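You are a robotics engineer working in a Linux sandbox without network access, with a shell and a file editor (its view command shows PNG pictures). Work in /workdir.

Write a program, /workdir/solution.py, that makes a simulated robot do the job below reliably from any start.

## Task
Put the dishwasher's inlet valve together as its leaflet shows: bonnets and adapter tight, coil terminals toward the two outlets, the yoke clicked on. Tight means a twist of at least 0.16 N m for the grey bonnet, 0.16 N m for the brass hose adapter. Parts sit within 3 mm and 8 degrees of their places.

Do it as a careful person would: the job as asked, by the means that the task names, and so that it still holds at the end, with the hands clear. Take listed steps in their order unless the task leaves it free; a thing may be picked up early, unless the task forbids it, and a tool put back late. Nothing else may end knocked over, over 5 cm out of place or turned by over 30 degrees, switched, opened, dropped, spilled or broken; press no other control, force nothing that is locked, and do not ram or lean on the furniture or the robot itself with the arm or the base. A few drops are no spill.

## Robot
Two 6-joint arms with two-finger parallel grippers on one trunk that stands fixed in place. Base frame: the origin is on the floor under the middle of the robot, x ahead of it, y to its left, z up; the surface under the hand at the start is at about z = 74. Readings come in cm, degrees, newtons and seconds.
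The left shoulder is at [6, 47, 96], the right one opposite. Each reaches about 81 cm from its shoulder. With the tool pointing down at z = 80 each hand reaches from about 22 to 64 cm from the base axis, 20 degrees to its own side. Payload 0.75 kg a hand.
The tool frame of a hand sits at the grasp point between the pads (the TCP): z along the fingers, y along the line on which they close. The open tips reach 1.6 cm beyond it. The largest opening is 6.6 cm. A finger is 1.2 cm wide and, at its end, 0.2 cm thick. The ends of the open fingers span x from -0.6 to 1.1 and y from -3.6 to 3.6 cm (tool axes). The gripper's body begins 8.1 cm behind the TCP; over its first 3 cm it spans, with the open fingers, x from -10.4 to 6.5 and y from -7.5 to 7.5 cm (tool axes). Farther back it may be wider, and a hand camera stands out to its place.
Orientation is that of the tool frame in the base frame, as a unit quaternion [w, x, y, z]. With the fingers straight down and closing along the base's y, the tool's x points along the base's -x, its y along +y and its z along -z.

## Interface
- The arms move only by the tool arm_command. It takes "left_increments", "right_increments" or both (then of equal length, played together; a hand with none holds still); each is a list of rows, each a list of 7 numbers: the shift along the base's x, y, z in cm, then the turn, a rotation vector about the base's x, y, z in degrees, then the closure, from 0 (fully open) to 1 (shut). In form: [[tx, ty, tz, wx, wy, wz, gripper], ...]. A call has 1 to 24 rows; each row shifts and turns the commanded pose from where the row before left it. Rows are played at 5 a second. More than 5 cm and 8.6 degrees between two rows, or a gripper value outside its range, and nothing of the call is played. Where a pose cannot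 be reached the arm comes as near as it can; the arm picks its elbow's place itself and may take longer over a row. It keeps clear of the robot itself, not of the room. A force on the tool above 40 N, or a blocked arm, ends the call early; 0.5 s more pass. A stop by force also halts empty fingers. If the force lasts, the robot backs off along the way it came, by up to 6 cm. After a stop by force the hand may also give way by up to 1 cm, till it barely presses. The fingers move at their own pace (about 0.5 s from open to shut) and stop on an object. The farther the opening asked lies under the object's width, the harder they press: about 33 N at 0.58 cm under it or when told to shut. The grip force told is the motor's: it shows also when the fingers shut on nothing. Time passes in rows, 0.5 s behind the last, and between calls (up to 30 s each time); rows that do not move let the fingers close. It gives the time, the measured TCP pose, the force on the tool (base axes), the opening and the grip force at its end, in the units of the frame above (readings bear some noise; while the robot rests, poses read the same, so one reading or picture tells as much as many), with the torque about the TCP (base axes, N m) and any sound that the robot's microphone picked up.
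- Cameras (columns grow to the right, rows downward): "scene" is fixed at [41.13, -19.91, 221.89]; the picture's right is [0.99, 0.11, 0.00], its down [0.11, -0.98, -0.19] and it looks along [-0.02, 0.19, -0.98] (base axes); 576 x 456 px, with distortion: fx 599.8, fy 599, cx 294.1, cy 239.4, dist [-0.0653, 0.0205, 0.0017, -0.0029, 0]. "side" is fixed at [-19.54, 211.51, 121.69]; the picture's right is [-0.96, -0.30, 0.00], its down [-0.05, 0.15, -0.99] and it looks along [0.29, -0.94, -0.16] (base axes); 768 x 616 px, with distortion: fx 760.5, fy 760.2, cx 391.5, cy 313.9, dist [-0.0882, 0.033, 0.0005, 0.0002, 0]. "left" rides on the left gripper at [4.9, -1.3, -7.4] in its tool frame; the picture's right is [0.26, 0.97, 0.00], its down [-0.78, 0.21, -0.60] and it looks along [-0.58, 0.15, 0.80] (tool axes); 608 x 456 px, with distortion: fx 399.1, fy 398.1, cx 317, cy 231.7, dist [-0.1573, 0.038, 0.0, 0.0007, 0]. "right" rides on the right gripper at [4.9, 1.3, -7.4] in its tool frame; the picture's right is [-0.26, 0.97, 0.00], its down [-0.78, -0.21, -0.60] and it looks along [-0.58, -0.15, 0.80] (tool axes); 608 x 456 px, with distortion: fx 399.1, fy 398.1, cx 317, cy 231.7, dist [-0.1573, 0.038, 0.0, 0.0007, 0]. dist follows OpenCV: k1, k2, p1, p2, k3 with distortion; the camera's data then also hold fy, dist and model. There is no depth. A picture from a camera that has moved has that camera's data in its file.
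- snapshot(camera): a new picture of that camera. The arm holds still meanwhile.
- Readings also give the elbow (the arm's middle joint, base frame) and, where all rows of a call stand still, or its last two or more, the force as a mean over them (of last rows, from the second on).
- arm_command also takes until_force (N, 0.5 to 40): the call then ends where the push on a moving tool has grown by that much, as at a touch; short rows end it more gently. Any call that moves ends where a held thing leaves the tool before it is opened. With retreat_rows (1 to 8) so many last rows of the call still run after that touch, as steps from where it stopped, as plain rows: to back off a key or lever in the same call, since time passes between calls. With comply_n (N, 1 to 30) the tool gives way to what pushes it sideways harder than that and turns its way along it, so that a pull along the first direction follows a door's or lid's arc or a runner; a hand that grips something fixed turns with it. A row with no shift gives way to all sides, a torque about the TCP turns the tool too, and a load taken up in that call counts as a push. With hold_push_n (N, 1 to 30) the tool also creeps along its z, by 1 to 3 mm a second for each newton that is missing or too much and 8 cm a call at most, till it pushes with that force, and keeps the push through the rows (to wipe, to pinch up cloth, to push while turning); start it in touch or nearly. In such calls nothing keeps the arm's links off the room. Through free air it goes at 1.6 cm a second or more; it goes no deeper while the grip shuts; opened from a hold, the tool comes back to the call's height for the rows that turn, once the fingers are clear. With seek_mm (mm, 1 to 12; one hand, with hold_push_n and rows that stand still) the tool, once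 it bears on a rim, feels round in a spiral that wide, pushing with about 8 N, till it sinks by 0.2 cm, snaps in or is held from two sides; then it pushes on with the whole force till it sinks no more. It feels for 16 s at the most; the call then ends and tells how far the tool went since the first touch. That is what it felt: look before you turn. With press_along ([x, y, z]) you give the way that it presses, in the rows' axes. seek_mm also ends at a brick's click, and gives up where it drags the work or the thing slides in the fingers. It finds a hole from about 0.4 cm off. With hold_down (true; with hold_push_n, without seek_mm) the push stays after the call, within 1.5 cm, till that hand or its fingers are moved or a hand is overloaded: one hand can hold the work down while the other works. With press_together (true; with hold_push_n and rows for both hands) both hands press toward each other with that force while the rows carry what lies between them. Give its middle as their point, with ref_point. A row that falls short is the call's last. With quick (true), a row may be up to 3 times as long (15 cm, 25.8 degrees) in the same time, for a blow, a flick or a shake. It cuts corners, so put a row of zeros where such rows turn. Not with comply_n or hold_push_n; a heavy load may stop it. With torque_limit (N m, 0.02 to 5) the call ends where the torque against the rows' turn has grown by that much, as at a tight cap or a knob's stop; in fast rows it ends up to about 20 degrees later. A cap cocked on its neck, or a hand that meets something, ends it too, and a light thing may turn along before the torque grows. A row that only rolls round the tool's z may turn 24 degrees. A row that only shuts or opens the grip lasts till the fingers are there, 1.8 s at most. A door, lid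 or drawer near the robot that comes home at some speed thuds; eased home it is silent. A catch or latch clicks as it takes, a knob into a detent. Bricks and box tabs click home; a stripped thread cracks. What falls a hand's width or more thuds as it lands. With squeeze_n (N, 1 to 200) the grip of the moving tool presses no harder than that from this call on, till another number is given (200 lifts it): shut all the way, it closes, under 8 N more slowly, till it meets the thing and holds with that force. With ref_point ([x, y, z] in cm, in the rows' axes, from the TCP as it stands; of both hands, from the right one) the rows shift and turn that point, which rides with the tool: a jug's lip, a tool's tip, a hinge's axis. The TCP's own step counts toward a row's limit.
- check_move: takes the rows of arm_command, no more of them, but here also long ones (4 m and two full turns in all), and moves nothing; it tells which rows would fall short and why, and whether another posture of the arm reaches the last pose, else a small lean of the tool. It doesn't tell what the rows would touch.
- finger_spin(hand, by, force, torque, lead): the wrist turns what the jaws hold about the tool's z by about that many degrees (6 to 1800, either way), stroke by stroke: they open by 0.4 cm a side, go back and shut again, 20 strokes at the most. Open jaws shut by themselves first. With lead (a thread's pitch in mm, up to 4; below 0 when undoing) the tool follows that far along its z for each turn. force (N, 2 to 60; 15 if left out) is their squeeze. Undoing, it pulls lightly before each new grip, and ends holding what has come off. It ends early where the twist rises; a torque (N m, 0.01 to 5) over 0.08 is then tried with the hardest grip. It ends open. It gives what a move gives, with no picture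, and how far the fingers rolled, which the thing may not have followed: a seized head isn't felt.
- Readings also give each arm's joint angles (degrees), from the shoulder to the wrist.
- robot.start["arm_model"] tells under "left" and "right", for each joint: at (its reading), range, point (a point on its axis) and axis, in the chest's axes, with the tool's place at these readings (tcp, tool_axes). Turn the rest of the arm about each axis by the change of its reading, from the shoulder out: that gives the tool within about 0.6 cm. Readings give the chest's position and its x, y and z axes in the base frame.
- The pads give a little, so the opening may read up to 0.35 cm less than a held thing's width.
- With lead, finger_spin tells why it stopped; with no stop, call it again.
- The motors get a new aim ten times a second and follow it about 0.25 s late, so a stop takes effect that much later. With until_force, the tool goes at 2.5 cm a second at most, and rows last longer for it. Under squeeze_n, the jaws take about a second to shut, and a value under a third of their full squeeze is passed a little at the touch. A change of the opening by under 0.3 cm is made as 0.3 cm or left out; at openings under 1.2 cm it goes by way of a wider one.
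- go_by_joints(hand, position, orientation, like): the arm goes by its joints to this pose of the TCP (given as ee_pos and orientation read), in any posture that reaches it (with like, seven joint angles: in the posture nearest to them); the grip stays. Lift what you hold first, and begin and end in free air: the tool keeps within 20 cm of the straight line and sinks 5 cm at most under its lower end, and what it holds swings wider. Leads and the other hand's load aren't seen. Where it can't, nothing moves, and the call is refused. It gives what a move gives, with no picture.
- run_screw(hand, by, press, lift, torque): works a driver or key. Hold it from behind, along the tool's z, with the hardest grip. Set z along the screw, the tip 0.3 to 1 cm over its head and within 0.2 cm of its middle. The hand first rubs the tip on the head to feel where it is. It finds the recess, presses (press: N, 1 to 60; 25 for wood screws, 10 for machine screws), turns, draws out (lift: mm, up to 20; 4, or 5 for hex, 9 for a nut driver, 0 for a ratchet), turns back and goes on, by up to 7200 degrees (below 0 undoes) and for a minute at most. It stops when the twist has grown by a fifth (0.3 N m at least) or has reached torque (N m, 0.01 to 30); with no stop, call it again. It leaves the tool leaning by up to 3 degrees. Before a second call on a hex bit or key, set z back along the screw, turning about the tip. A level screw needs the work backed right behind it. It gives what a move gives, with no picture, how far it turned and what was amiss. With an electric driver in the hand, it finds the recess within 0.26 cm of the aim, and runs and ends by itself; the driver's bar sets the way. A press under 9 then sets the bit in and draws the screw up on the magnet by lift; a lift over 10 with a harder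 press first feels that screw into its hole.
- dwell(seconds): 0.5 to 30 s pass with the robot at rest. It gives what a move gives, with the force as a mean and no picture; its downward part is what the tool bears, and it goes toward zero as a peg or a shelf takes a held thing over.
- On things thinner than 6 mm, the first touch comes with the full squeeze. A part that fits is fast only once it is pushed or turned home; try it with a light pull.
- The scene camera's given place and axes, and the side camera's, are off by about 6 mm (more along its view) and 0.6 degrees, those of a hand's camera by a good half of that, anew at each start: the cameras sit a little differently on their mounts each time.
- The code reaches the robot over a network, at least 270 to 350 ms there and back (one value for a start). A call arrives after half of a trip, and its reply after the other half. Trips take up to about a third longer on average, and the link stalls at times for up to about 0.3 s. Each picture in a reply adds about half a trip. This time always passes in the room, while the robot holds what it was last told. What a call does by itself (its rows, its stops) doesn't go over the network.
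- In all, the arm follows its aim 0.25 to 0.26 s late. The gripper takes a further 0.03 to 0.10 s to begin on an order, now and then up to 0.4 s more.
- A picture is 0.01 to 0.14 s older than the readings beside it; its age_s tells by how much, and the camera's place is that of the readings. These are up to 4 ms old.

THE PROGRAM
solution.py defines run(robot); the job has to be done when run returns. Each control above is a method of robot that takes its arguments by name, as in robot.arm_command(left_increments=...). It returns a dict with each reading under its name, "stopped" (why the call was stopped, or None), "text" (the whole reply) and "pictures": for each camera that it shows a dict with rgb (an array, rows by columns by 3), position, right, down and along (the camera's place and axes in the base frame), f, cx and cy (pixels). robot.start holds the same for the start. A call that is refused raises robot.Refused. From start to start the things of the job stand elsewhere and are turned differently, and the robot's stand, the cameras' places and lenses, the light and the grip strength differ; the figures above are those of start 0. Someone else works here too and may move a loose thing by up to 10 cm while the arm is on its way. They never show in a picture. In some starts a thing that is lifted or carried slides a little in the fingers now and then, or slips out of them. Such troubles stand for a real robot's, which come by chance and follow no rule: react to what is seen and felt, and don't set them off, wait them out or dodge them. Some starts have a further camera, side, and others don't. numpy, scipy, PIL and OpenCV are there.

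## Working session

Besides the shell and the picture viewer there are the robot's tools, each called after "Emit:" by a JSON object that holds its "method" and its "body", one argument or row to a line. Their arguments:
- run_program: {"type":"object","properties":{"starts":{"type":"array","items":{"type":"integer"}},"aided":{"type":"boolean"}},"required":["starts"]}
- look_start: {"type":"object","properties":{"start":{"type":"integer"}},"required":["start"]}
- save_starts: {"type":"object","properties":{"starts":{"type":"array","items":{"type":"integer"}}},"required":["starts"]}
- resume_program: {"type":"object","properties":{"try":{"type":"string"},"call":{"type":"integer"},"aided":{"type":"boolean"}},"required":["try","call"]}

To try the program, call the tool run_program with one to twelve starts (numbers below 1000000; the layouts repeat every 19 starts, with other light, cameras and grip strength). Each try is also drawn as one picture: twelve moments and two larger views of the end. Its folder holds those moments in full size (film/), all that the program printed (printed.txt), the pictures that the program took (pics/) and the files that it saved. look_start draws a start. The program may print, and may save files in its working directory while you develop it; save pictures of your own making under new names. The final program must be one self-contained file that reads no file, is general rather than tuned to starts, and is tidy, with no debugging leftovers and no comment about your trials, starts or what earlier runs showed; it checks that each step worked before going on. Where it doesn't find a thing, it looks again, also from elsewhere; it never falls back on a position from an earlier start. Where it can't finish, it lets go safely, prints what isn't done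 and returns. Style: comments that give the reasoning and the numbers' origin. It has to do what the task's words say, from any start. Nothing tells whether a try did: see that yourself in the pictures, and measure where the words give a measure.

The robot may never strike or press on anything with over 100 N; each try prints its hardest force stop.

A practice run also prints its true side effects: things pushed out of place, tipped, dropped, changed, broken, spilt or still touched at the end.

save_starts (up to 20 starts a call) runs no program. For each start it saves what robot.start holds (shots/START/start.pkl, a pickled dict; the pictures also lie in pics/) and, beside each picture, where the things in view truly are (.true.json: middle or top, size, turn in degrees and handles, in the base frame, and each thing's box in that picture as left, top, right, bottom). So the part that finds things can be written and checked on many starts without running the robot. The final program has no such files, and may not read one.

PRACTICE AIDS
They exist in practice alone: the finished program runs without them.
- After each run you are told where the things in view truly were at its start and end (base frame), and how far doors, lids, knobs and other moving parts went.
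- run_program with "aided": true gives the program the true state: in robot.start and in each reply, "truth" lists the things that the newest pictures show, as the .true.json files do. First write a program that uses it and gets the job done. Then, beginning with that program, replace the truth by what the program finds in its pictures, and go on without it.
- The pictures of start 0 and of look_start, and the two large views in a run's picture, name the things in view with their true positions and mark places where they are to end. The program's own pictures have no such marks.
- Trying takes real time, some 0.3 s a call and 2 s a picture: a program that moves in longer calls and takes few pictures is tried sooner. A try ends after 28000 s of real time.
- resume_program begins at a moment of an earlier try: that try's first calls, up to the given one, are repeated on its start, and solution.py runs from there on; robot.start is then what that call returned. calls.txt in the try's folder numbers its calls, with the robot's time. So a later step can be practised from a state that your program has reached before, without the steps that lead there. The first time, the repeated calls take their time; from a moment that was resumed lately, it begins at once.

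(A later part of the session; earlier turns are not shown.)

```bash
cd /workdir; for s in 32 33 34 36 37 38 39 40 41 42 43; do echo "-- $s"; grep -E 'INJECTED|VALVE' runs/044_start$s/log.txt | sed 's/ body\[.*//' | awk '!(/VALVE/ && ++n>9)' | cut -c1-150; done
```

```text
-- 32
!! [214] INJECTED adapter d 6.4 height 6.7
 [273] VALVE search adapter True 0.73 [4.57 4.63 1.96] err[-2.7  4.7  0.7] tilt 127/126 true [4.6  4.54 1.9 ] t126 y-119
 [295] VALVE search adapter True 0.61 [7.27 4.91 1.95] err[-2.4  4.4  2.5] tilt 90/90 true [7.33 4.8  1.7 ] t90 y-89
!! [484] INJECTED diaphragm d 0.5 height 7.1
 [495] VALVE search diaphragm True 0.84 [ 3.   -0.08  3.65] err[-2.5  5.8 -0.3] tilt 0/0 true [ 3.03 -0.02  3.6 ] t0 y-14
 [539] VALVE search plunger True 0.62 [-7.4   2.36  0.67] err[ -3.9  -1.  -13.3] tilt 18/0 true [-7.3   1.63  2.  ] t0 y18
 [592] VALVE search plunger True 0.52 [-8.45 -3.15  1.08] err[-7.3  7.9  4.8] tilt 63/90 true [-8.97 -3.17  0.6 ] t90 y117
 [613] VALVE search plunger True 0.55 [-9.01 -2.9   1.21] err[-2.6  3.9  6.1] tilt 95/90 true [-8.97 -3.17  0.6 ] t90 y117
 [628] VALVE search plunger True 0.46 [-7.83 -2.77  0.21] err[-14.3   6.1  -3.9] tilt 18/90 true [-8.97 -3.17  0.6 ] t90 y117
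 [644] VALVE search plunger True 0.54 [-8.71 -3.33  1.56] err[-4.3  9.   9.6] tilt 100/90 true [-8.97 -3.17  0.6 ] t90 y117
 [664] VALVE search plunger True 0.57 [-9.   -3.12  0.56] err[-2.1  6.1 -0.4] tilt 79/90 true [-8.97 -3.17  0.6 ] t90 y117
-- 33
!! [278] INJECTED adapter d 3.8 height 9.2
 [287] VALVE search adapter False 0.49   true [3.18 7.25 2.2 ] t0 y-106
!! [475] INJECTED diaphragm d 0.8 height 7.8
 [484] VALVE search diaphragm True 0.94 [ 1.07 -6.29  0.86] err[ 3.2  2.5 -0.6] tilt 1/0 true [ 0.93 -6.31  0.8 ] t0 y124
!! [531] INJECTED plunger d 0.5 height 9.0
 [540] VALVE search plunger True 0.48 [ 3.18 -4.92  0.14] err[-172.6   99.8   -5.1] tilt 41/90 true [-12.12   8.32   0.6 ] t90 y56
-- 34
!! [171] INJECTED strainer d 0.5 height 8.5
 [181] VALVE search strainer True 0.92 [ 9.02 -1.17  0.9 ] err[ 1.2 -2.1 -0.7] tilt 179/180 true [ 8.89 -1.03  1.  ] t180 y38
!! [407] INJECTED diaphragm d 0.7 height 8.7
 [418] VALVE search diaphragm True 0.72 [-2.73  6.92  0.53] err[ 1.4  0.1 -5. ] tilt 165/0 true [-2.67  6.76  1.1 ] t0 y160
 [437] VALVE search diaphragm True 0.65 [-2.78  6.71  0.84] err[ 1.1 -0.4 -1.9] tilt 150/0 true [-2.79  6.61  1.1 ] t0 y160
 [452] VALVE search diaphragm True 0.92 [-2.73  6.66  1.14] err[ 1.1 -1.  -0.4] tilt 1/0 true [-2.79  6.61  1.1 ] t0 y160
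!! [773] INJECTED bonnet d 0.4 height 12.9
 [784] VALVE search bonnet False 0.32   true [-2.92 -0.08  5.6 ] t0 y146
 [888] VALVE search bonnet False 0.28   true [13.82  1.56  3.5 ] t18 y-37
 [1011] VALVE search bonnet False 0.19   true [13.82  1.56  3.5 ] t18 y-37
 [1134] VALVE search bonnet False 0.18   true [13.82  1.56  3.5 ] t18 y-37
 [1264] VALVE search bonnet False 0.23   true [13.82  1.56  3.5 ] t18 y-37
-- 36
!! [344] INJECTED diaphragm d 6.3 height 12.1
 [356] VALVE search diaphragm False 0.47   true [-3.06  0.04  3.6 ] t0 y101
 [589] VALVE search plunger True 0.56 [-0.47 -3.64  0.79] err[-2.9 -2.7  1.1] tilt 96/97 true [-0.43 -3.67  0.7 ] t97 y-113
 [697] VALVE search plunger True 0.47 [-1.67 -7.65  0.53] err[ 6.2 15.3 -0.4] tilt 74/89 true [ 0.25 -8.55  0.6 ] t89 y12
 [709] VALVE search plunger False 0.23   true [ 0.25 -8.55  0.6 ] t89 y12
!! [805] INJECTED bonnet d 2.1 height 14.3
 [816] VALVE search bonnet True 0.81 [1.31 2.04 3.01] err[-3.4 -1.9 -0. ] tilt 135/135 true [1.37 2.1  3.  ] t135 y102
-- 37
!! [153] INJECTED restrictor d 1.1 height 9.0
 [163] VALVE search restrictor False 0.0   true [-9.7  21.25  0.6 ] t0 y95
!! [218] INJECTED strainer d 0.4 height 9.1
 [228] VALVE search strainer False 0.18   true [ 3.4  11.05  1.  ] t180 y-68
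!! [746] INJECTED bonnet d 6.2 height 13.5
 [755] VALVE search bonnet False 0.28   true [-3.06  0.04  5.6 ] t0 y-71
!! [975] INJECTED yoke d 5.9 height 12.3
 [986] VALVE search yoke False 0.22   true [21.31 -4.04  1.4 ] t154 y29
-- 38
!! [329] INJECTED diaphragm d 0.4 height 7.0
 [339] VALVE search diaphragm True 0.89 [2.84 0.1  4.08] err[-7.7 -8.3  0. ] tilt 28/29 true [2.88 0.1  4.  ] t29 y-64
!! [501] INJECTED bonnet d 0.6 height 14.0
 [511] VALVE search bonnet True 0.76 [-3.01 -0.06  6.06] err[-8.2 -8.5 -0.8] tilt 1/0 true [-3.02  0.    6.2 ] t0 y-59
!! [810] INJECTED orange coil d 5.5 height 16.8
 [819] VALVE search orange coil False 0.0   true [-16.25  20.93   1.8 ] t90 y-39
-- 39
!! [198] INJECTED strainer d 0.5 height 9.2
 [208] VALVE search strainer False 0.24   true [-3.5  11.95  1.  ] t90 y133
!! [316] INJECTED adapter d 0.7 height 12.6
 [326] VALVE search adapter True 0.8 [0.   5.43 6.64] err[-1.  -1.4 -0. ] tilt 0/0 true [0.   5.45 6.6 ] t0 y-99
!! [503] INJECTED plunger d 0.9 height 8.5
 [513] VALVE search plunger False 0.37   true [-10.44   9.17   2.  ] t0 y118
 [590] VALVE search plunger False 0.35   true [-10.44   9.17   2.  ] t0 y118
 [722] VALVE search plunger False 0.2   true [-2.98 -0.    5.6 ] t0 y94
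 [797] VALVE search plunger False 0.27   true [-2.98 -0.    5.6 ] t0 y94
 [893] VALVE search plunger False 0.3   true [-2.98 -0.    5.6 ] t0 y94
 [955] VALVE search plunger False 0.25   true [-2.98 -0.    5.6 ] t0 y94
 [1035] VALVE search plunger False 0.37   true [-2.98 -0.    5.6 ] t0 y94
-- 40
!! [514] INJECTED bonnet d 0.2 height 15.0
 [523] VALVE search bonnet True 0.76 [-3.06 -0.01  6.05] err[ 9.3 -4.9 -0.9] tilt 1/0 true [-3.01  0.1   6.2 ] t0 y99
!! [672] INJECTED bonnet d 0.4 height 13.7
 [683] VALVE search bonnet True 0.74 [ 3.   -0.01  6.09] err[ 9.8 -4.3 -0.6] tilt 1/0 true [3.03 0.09 6.2 ] t0 y58
!! [784] INJECTED blue coil d 1.1 height 12.3
 [793] VALVE search blue coil False 0.18   true [  3.19 -14.05   1.6 ] t177 y8
!! [1025] INJECTED yoke d 3.6 height 14.2
 [1035] VALVE search yoke False 0.44   true [-10.2  -9.9   1. ] t0 y-118
-- 41
!! [172] INJECTED restrictor d 0.7 height 7.3
 [184] VALVE search restrictor True 0.79 [0.04 5.39 5.42] err[ 1.4  2.3 -0.1] tilt 52/125 true [-0.02  5.4   5.4 ] t125 y106
!! [292] INJECTED adapter d 0.6 height 11.2
 [301] VALVE search adapter True 0.78 [0.   5.39 6.65] err[1.4 2.2 0.3] tilt 0/0 true [-0.    5.35  6.6 ] t0 y75
!! [486] INJECTED plunger d 1.7 height 9.9
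 [496] VALVE search plunger True 0.41 [-3.26  8.69 -0.81] err[-167.   122.7  -14.1] tilt 80/90 true [-10.85 -10.53   0.6 ] t90 y-114
-- 42
 [287] VALVE search adapter True 0.6 [-7.54 -7.48  1.61] err[-1.9 -8.5 -3.3] tilt 6/0 true [-7.44 -7.59  1.9 ] t0 y-141
!! [669] INJECTED bonnet d 5.9 height 13.4
 [679] VALVE search bonnet False 0.14   true [-15.04  15.68   1.7 ] t107 y61
 [740] VALVE search bonnet False 0.2   true [-15.04  15.68   1.7 ] t107 y61
 [977] VALVE search bonnet False 0.25   true [-2.95 -0.01  5.6 ] t0 y17
 [1026] VALVE search bonnet False 0.25   true [-2.95 -0.01  5.6 ] t0 y17
 [1121] VALVE search bonnet False 0.19   true [-2.95 -0.01  5.6 ] t0 y17
 [1187] VALVE search bonnet False 0.0   true [-2.95 -0.01  5.6 ] t0 y17
 [1289] VALVE search bonnet False 0.24   true [-2.95 -0.01  5.6 ] t0 y17
 [1348] VALVE search bonnet False 0.23   true [-2.95 -0.01  5.6 ] t0 y17
-- 43
!! [177] INJECTED adapter d 0.5 height 10.9
 [186] VALVE search adapter True 0.71 [ 0.28 -8.25  2.03] err[-2.3  1.9  0.9] tilt 0/0 true [ 0.3  -8.25  1.9 ] t0 y-180
!! [313] INJECTED diaphragm d 1.5 height 6.9
 [323] VALVE search diaphragm True 0.56 [-1.22 -3.81  1.08] err[-3.5  1.3 -0.1] tilt 105/101 true [-1.22 -3.9   1.1 ] t101 y-180
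```

```bash
cd /workdir && ls && wc -l src/*.py && cat build.sh
```

```text
__pycache__
bias.py
bm.py
body.par
build.sh
cal0.py
calib.pkl
collect.py
dev.py
dev_solution.py
ed.py
exp.py
exp2.py
exp3.py
exp4.py
fb.py
ff.py
fitbody.py
fitfing.py
fitparts.py
fl.py
fp.py
fq.py
fv.py
jest.py
kin.py
lab.py
lagan.py
layouts.py
lt.py
mont.py
offcal.py
pics
pl.py
plungers.pkl
plungers2.pkl
ps.py
rb.py
rec.py
rp.py
rr.py
runs
shapes_dev.py
shots
solution.py
src
start0
stats.py
surveys
sv.py
t.py
t2.py
tools.py
v
work.py
    95 src/a_geom.py
   378 src/b_vision.py
    98 src/c_belief.py
    75 src/d_kin.py
   241 src/e_parts.py
   234 src/f_arm.py
   251 src/g_bench.py
   385 src/h_find.py
   293 src/i_plan.py
   252 src/j_job.py
   175 src/k_run.py
  2477 total
cd /workdir; cat src/*.py > work.py
```

```bash
cd /workdir && cat src/h_find.py
```

```text
# ----------------------------------------------------------------------------
# Finding things
# ----------------------------------------------------------------------------
CELL = 0.25
PLAN = np.moveaxis(np.mgrid[17:80:CELL, -38:48:CELL, TABLE:TABLE + 1], 0, -1)[:, :, 0]  # what the hands can reach


def covered(picture, solids):
    """Which pixels some solids cover; they are given as (shape, place in the camera's frame)."""
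    mask = np.zeros(picture.rgb.shape[:2], np.uint8)
    for shape, place in solids:
        for hull in shape.hulls:
            local = apply(place, hull)
            local = local[local[:, 2] > 0.7 * np.linalg.norm(local[:, :2], axis=1)]
            if len(local):
                cv2.fillConvexPoly(mask, cv2.convexHull(picture.project(local).astype(np.int32)), 1)
    return mask


def grown(mask, pixels):
    return cv2.dilate(mask, np.ones((2 * pixels + 1,) * 2)) > 0


def leaflet_place(shots):
    """The middle of the leaflet's foot line, which is a long step from the grey table to white card; or None."""
    steps, counts = np.zeros((2, *PLAN.shape[:2]), np.float32)
    for shot in shots:
        seen = shot.sees(PLAN)
        level = np.log(shot.picture.sample(cv2.blur(shot.picture.rgb, (3, 3)).min(2), shot.pixels(PLAN)) + 5.0)
        both = seen[4:] & seen[:-4]
        steps[2:-2] += both * np.clip((level[4:] - level[:-4]) / 0.3, -1, 1)
        counts[2:-2] += both
    steps /= np.maximum(counts, 1)
    best, place = 0.5, None
    for yaw in np.arange(-30, 30.1, 1.0):
        along = np.arange(-LEAFLET_WIDTH / 2, LEAFLET_WIDTH / 2, CELL)[:, None] * toward(yaw + 90)[:2] / CELL
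        line = np.zeros((len(along) + 1,) * 2, np.float32)
        line[tuple(np.round(along + len(along) // 2).astype(int).T)] = 1 / len(along)
        scores = cv2.filter2D(steps, -1, line, borderType=cv2.BORDER_CONSTANT)
        if scores.max() > best:
            # The white face begins about 6 mm behind the card's lower edge.
            best, place = scores.max(), pose(PLAN.reshape(-1, 3)[scores.argmax()], rot(yaw * Z)) @ shift(-0.6)
    return place


class Search:
    """The search for one lost thing in one picture."""

    def __init__(self, bench, shot, thing):
        self.shot, self.picture, self.kind = shot, shot.picture, thing.kind
        self.others = shot.in_front(bench.solids() + bench.leaflets)
        self.riders = [(other.shape, other.local) for other in bench.things if other.parent is thing]
        self.free = ~grown(covered(self.picture, self.others), 5)
        self.painted = self.picture.painted(self.kind.colour) & self.free
        self.edges = self.picture.any_edge * self.free
        self.askew = np.sqrt(bench.belief.spread(shot, None).diagonal()[3:].max())  # how far the camera may be off

    def in_front(self, place):
        return self.others + [(shape, place @ local) for shape, local in self.riders]

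    def spots(self):
        """Where there are edges in the thing's colour with plain table around them, as (how clearly, point)."""
        points = PLAN + 1.5 * Z
        pixels = self.shot.pixels(points)
        seen = self.shot.faces(points) & self.picture.inside(pixels)
        own, others = (self.picture.sample(self.edges * mask, pixels) * seen / np.float32(255)
                       for mask in (self.painted, ~self.painted))
        scale = min(self.kind.radius, 0.8 * self.kind.size) / CELL
        blobs = cv2.GaussianBlur(own, (0, 0), 0.55 * scale) - cv2.GaussianBlur(own + others / 2, (0, 0), 1.5 * scale)
        peaks = seen & (blobs > 0.06) & (blobs == cv2.dilate(blobs, np.ones((2 * int(scale) + 1,) * 2)))
        return list(zip(blobs[peaks], points[peaks]))

    def guesses(self, spot):
        """Places near a spot where the outline fits well: the best of each rest, and the best in other turns."""
        shot, kind, back = self.shot, self.kind, inv(self.shot.camera)
        per_cm, pixel = self.picture.focal[0] / norm(apply(back, spot)), shot.pixels(spot)
        stride = int(kind.radius * per_cm / 35) + 1
        reach = int((1.0 + 0.3 * kind.radius) * per_cm / stride)
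        found = {}
        for number, (rest, _) in enumerate(kind.rests):
            height = apply(rest, kind.middle)[2]
            for yaw in np.arange(0, 360 / len(kind.spins) if abs(rest[2, 2]) > 0.99 else 360, 7.5):
                stance = shift(z=-height) @ turn(yaw * Z) @ rest
                place = back @ pose(shot.on_level(pixel, TABLE + height)) @ stance
                _, _, pixels, normals, weights = self.picture.outline(kind.shape, place, self.in_front(place))
                if len(pixels) < 12:
                    continue
                scores = self.picture.best_shifts(pixels, normals, weights, reach, stride)
                moved = (np.array(np.unravel_index(scores.argmax(), scores.shape))[::-1] - reach) * stride
                if scores.max() > found.get((number, yaw // 90), (0,))[0]:
                    found[number, yaw // 90] = (scores.max(), number,
                                                pose(shot.on_level(pixel + moved, TABLE + height)) @ stance)
        ranked = sorted(found.values(), key=lambda guess: -guess[0])
        return [place for rank, (score, number, place) in enumerate(ranked) if score > ranked[0][0] - 0.15
                and sum(other[1] == number for other in ranked[:rank]) < 1 + 2 * (number == 0 or rank < 3)]

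    def fit(self, place):
        axes = adjoint(inv(place) @ pose(apply(place, self.kind.middle)))
        sigma = np.array([0.15, 0.15, 0, 0, 0, 4]) + self.askew * np.array([0.05, 0.05, 0.3, 1, 1, 0])
        place = inv(self.shot.camera) @ place
        return match(self.picture, self.kind.shape, place, axes @ np.diag(sigma ** 2) @ axes.T, self.in_front(place))

    def rate(self, place):
        """How well a place is borne out (0 to 1), and by how many points of the outline.

        The outline has to lie on edges, hold the thing's colour and have plain table around it.
        """
        seen = self.fit(place)
        mask = covered(self.picture, [(self.kind.shape, seen.place)])
        around = self.free & grown(mask, 12) & ~grown(mask, 4)
        colour = np.sum(self.painted & (mask > 0)) / (mask.sum() + 1)
        clutter = self.edges[around].sum() / 255 / (around.sum() + 1)
        return seen.support * min(colour / 0.5, 1) - max(clutter - 0.3, 0), seen.points


def likeliest(guesses, searches):
    """The guess that some pictures bear out best: (mean rating, place)."""
    best = (-np.inf, 0, None)
    for place in guesses:
        ratings, points = np.transpose([search.rate(place) for search in searches])
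        # Each point on an edge speaks for a guess and each one off against it; a slight edge to the upright one.
        evidence = np.sum((ratings - 0.4) * points) + (place[2, 2] > 0.9) * 0.04 * points.sum()
        if evidence > best[0]:
            best = (evidence, np.average(ratings, weights=points + 1), place)
    return best[1:]


# Directions spread evenly over a ball, along a spiral that advances by the golden angle.
BALL = np.array([np.sqrt(1 - z * z) * toward(137.508 * k) + z * Z for k, z in enumerate(np.linspace(-1, 1, 200))])


@functools.lru_cache(maxsize=None)
def sketches(kind):
    """For each direction of BALL, 48 points of the outline seen from there: (place from the middle, tangent)."""
    rows = []
    for eye in kind.middle + 20 * BALL:
        points, tangents, weights = kind.shape.edges(eye)
        sums = np.cumsum(weights * ~kind.shape.hides(eye, points))
        rows.append(np.c_[points - kind.middle, tangents][np.searchsorted(sums, np.linspace(0.01, 0.99, 48) * sums[-1])])
    return np.array(rows)


class ValveSearch:
    """The search in one picture for a part that has fallen on the valve, where it may lie anyhow."""

    def __init__(self, bench, shot, thing):
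        self.shot, self.picture, self.kind = shot, shot.picture, thing.kind
        self.others = shot.in_front(bench.solids(thing))
        self.free = ~grown(covered(self.picture, self.others[:1]), 5)
        self.painted = self.picture.painted(self.kind.colour) & self.free
        known = np.zeros_like(self.picture.edge_maps())
        for shape, place in self.others[1:]:
            _, _, pixels, normals, _ = self.picture.outline(shape, place, self.others)
            u, v = pixels.astype(int).T
            known[(direction_bins(normals) + [[-1], [0], [1]]) % 8, v, u] = 1
        strange = [(edges > 180) & self.free & ~grown(mask, 5) for edges, mask in zip(self.picture.edge_maps(), known)]
        self.gaps = [cv2.distanceTransform(np.uint8(~edges), cv2.DIST_L2, 3) for edges in strange]

    def indices(self, points):
        """Rows and columns of points in the camera's frame."""
        pixels = self.picture.project(points).astype(int)
        return pixels[..., 1].clip(0, self.picture.height - 1), pixels[..., 0].clip(0, self.picture.width - 1)

    @functools.lru_cache(maxsize=3)
    def nearness(self, blur):
        """For each direction, how much nearer each pixel is to an edge that no known thing explains than others are."""
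        maps = [np.exp(-gaps / np.float32(blur)) for gaps in self.gaps]
        return np.array([each - 0.7 * cv2.blur(each, (45, 45)) for each in maps])

    def merits(self, turns, middles, blur):
        """A quick rating of many poses, by strange edges within about `blur` pixels of the outline and by colour."""
        back = inv(self.shot.camera)
        turns, middles = back[:3, :3] @ turns, apply(back, middles)[:, None]
        sketch = sketches(self.kind)[np.argmin((middles @ turns)[:, 0] @ BALL.T, 1)]
        points, tangents = (sketch[..., k:k + 3] @ turns.swapaxes(1, 2) for k in (0, 3))
        bins = direction_bins(np.cross(middles + points, tangents))
        return (self.nearness(blur)[(bins, *self.indices(middles + points))].mean(1)
                + 0.3 * self.painted[self.indices(middles + 0.7 * points[:, ::3])].mean(1))

    def fit(self, place, cov):
        return match(self.picture, self.kind.shape, inv(self.shot.camera) @ place, cov, self.others)

    def rate(self, place):
        """How well a place is borne out (0 to 1), and by how many points of the outline."""
        seen = self.fit(place, np.diag(np.square([0.02, 0.02, 0.02, 0.5, 0.5, 0.5])))
        points = self.picture.outline(self.kind.shape, seen.place, self.others)[1]
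        colour = self.painted[self.indices(apply(seen.place, 0.8 * points + 0.2 * self.kind.middle))]
        return seen.support * min(colour.sum() / (len(colour) + 1) / 0.4, 1), seen.points


def lodged_guesses(bench, kind, searches):
    """Poses on the valve that some pictures suggest. Many random ones climb uphill, and ever fewer are kept."""
    random = np.random.default_rng(0)
    middles = apply(bench.body.pose, random.uniform((-9, -7, 0.5), (9, 10, 11), (30000, 3)))
    gaps = np.min([shape.distance(apply(inv(place), middles)) for shape, place in bench.solids()], 0)
    colour = np.mean([cv2.blur(np.float32(search.painted), (25, 25))[search.indices(apply(inv(search.shot.camera), middles))]
                      for search in searches], 0)
    odds = (gaps > 0) * (gaps < kind.radius) * (colour ** 3 + 1e-4)
    middles = random.choice(middles, 60000, p=odds / odds.sum()) + random.normal(0, 0.25, (60000, 3))
    turns = Rotation.from_quat(random.normal(size=(60000, 4))).as_matrix()[:, None]
    middles = middles[:, None]
    for count, blur in ((2000, 8), (1000, 8), (500, 5), (250, 5), (120, 3), (60, 3), (60, 2), (60, 2)):
        merits = np.concatenate([sum(search.merits(*batch, blur) for search in searches) for batch in zip(
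            np.array_split(turns.reshape(-1, 3, 3), 30), np.array_split(middles.reshape(-1, 3), 30))])
        merits = merits.reshape(len(turns), -1)
        kept = np.argsort(-merits.max(1))[:count]
        turns, middles = (each[kept, merits[kept].argmax(1), None] for each in (turns, middles))
        steps = random.normal(0, blur, (count, 20, 6)) * (np.arange(20) > 0)[:, None]
        turns = Rotation.from_rotvec(steps[..., 3:].reshape(-1, 3) * 1.3, degrees=True).as_matrix().reshape(-1, 20, 3, 3) @ turns
        middles = middles + 0.035 * steps[..., :3]
    guesses = []
    for turned, middle in zip(turns[:, 0], middles[:, 0]):
        place = pose(middle, turned) @ pose(-kind.middle)
        if all(np.abs(apply(inv(other) @ place @ spin, kind.points[::9]) - kind.points[::9]).max() > 0.8
               for other in guesses for spin in kind.spins):
            guesses.append(place)
    return guesses[:10]


def settled(place, searches):
    """A rough place, fitted to one picture after the other."""
    axes = adjoint(pose(searches[0].kind.middle))
    for scale in (1, 0.4):
        cov = axes @ np.diag(np.square(np.multiply(scale, [0.15, 0.15, 0.15, 5, 5, 5]))) @ axes.T
        for search in searches:
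            seen = search.fit(place, cov)
            place, cov = search.shot.camera @ seen.place, inv(inv(cov) + seen.information / 10)
    return place


class Finder:
    def __init__(self, bench):
        self.bench = bench
        self.sides = []  # (point, direction) of the views so far

    def shoot(self, point, distance, arm=None):
        """A picture of a point, from another side than the last ones."""
        arm = arm or self.bench.carrier or self.bench.nearest_arm(point)
        self.bench.park(busy=arm)
        earlier = [side for other, side in self.sides[-12:] if norm(other - point) < 6]
        self.sides.append((point, self.bench.face(arm, point, distance, earlier)))
        return Shot(arm)

    def sweep(self, start, distance):
        """Yields pictures till all that the hands can reach has been in view, working outward from a point."""
        cells = PLAN[20:-30:12, 28:-16:12].reshape(-1, 3) + Z
        while len(cells):
            first = np.linalg.norm(cells - start, axis=1).argmin()
            target = cells[np.linalg.norm(cells - cells[first], axis=1) < 0.4 * distance].mean(0)
            cells = np.delete(cells, first, 0)
            try:
                shot = self.shoot(target, distance)
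            except NoWay:
                continue
            near = np.linalg.norm(cells - shot.camera[:3, 3], axis=1) < 1.35 * distance
            cells = cells[~(near & shot.sees(cells, margin=25) & shot.sees(cells + 2 * Z) & shot.sees(cells - Z))]
            yield shot

    def candidates(self, thing, shots, witnesses=()):
        """Yields (guesses, the searches that bear the best of them out, that one) for the spots in some pictures."""
        searches = [Search(self.bench, shot, thing) for shot in [*shots, *witnesses]]
        spots = [(clarity, spot, search) for search in searches[:len(shots)] for clarity, spot in search.spots()]
        for _, spot, search in sorted(spots, key=lambda row: -row[0])[:8 + 2 * len(shots)]:
            guesses = search.guesses(spot)
            rating, place = likeliest(guesses, [search])
            if rating > 0.42:
                # Pictures agree on a place only once the arms are calibrated.
                points = apply(place, thing.kind.points[::4])
                panel = [search] + [other for other in searches if other is not search and search.askew < 1
                                    and other.shot.faces(points).all()
                                    and other.shot.sees(points, self.bench.solids()).mean() > 0.9][:3]
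                rating, place = likeliest(guesses, panel)
                if rating > 0.42:
                    yield guesses, panel, place

    def confirm(self, thing, guesses, panel, place):
        """Looks closely at a candidate, from up to three sides. Returns its place if it is borne out, else None."""
        for look in range(3):
            middle = apply(place, thing.kind.middle)
            panel.append(Search(self.bench, self.shoot(middle, 15 + thing.kind.radius), thing))
            guesses += panel[-1].guesses(middle)
            rating, place = likeliest(guesses, panel)
            closely = panel[-1].rate(place)[0]
            if rating < 0.36 or closely < 0.25:
                return None
            # From one side, a stray edge or two may pass for a fallen part.
            if rating > 0.47 and closely > 0.38 and place[2, 2] > 0.9:
                return place
        return place if rating > 0.42 else None

    def find(self, thing, shots, witnesses=()):
        """Finds a lost thing in some pictures and makes sure of it. True if that worked."""
        for guesses, panel, place in self.candidates(thing, shots, witnesses):
            with contextlib.suppress(NoWay):
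                if (place := self.confirm(thing, guesses, panel, place)) is not None:
                    thing.put(place, 1.0)
                    for search in panel[::-1]:
                        seen = search.fit(place)
                        if seen.support > thing.kind.least_support:
                            self.bench.belief.update(thing, search.shot, seen.place, seen.information)
                    return True
        return False

    def search_table(self, thing, distance):
        """Looks for a lost thing where it was, then farther and farther around. True if it is found."""
        shots = []
        for shot in self.sweep(thing.middle, distance):
            if self.find(thing, [shot], shots[-3:]):
                return True
            shots = [*shots[-3:], shot]
        return False

    def search_valve(self, part, seat):
        """Looks from three sides for a lost part on the valve, be it in a seat or astray. True if it is found."""
        bench, body, kind = self.bench, self.bench.body, part.kind
        if part is body or not kind.grips:
            return False
        shots = [self.shoot(apply(body.pose, (0, 1.5, 4)), 23) for _ in range(3)]
        for shot in shots:
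            bench.expect(shot, body)
        searches = [ValveSearch(bench, shot, part) for shot in shots]
        guesses = lodged_guesses(bench, kind, searches)
        if kind is seat.kind:
            guesses += [body.pose @ shift(*seat.at, height) for height in (seat.free, seat.home)]
        guesses = [settled(place, searches) for place in guesses]
        rating, place = likeliest([place for place in guesses if bench.gap(apply(place, kind.points)) > -0.25], searches)
        if rating < kind.least_support + 0.12:
            return False
        part.lodge(body, inv(body.pose) @ place)
        return True

    def search(self, thing, seat):
        """Looks for a lost thing: first where it is likeliest, then everywhere, then all over from closer by."""
        by_valve = norm((thing.middle - self.bench.body.middle)[:2]) < 10
        return (by_valve and self.search_valve(thing, seat) or self.search_table(thing, 27)
                or self.search_valve(thing, seat) or self.search_table(thing, 20))

    def calibrate(self, body):
        """Views the body from all sides with each hand, which gives the arms' errors. Returns the pictures."""
        bench, belief, prior, sightings, shots = self.bench, self.bench.belief, self.bench.belief.cov.copy(), [], []
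        for arm, distance in itertools.product(bench.arms.values(), (27, 25, 23, 21, 20, 19, 18)):
            shot = self.shoot(body.middle, distance, arm)
            if not any(other.arm is arm for other in shots):
                # The fingers tell how the camera sits on the hand.
                seen = match(shot.picture, finger_shape(shot.width), inv(arm.camera.local),
                             belief.spread(arm.tool, arm.camera))
                sightings.append((arm.tool, arm.camera, seen.place, seen.information))
                belief.update(*sightings[-1])
            shots.append(shot)
            seen = bench.measure(shot, body, np.zeros(6))
            if seen.support > 0.55:
                sightings.append((body, shot, seen.place, seen.information))
                belief.update(*sightings[-1])
        # The first updates were linearised far from the truth, so all are made again from where they ended.
        for _ in range(3):
            belief.cov = prior.copy()
            for sighting in sightings:
                belief.update(*sighting)
        if len(sightings) < len(shots) or max(belief.surprise(*sighting) for sighting in sightings) > 6:
            raise Trouble("the views of the valve body don't agree")
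        return shots

    def survey(self):
        """Finds the body, calibrates the arms on it, and finds the leaflet and the parts."""
        bench, body = self.bench, self.bench.body
        for arm in bench.arms.values():
            arm.go_by_joints(arm.tool.joints_for(parking(arm)))
        shots = list(self.sweep(np.array([30, 40, TABLE]), 30))
        place = next((search.shot.camera @ search.fit(place).place
                      for _, (search,), place in self.candidates(body, shots) if search.rate(place)[0] > 0.55), None)
        if place is None:
            raise Trouble("the valve body is nowhere to be seen")
        body.put(shift(*place[:2, 3], TABLE) @ turn(heading(place[:3, 0]) * Z), 5.0)
        shots += self.calibrate(body)
        place = leaflet_place(shots)
        if place is None:
            raise Trouble("the leaflet is nowhere to be seen")
        # The next bench's leaflet stands to the right of this one, a little farther back.
        bench.leaflets = [(leaflet_shape(LEAFLET_WIDTH), place),
                          (leaflet_shape(60), pose(place[:3, 3] + (2, -30 - LEAFLET_WIDTH / 2, 0)))]
        for thing in bench.things:
            if thing.lost:
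                self.find(thing, shots)
```

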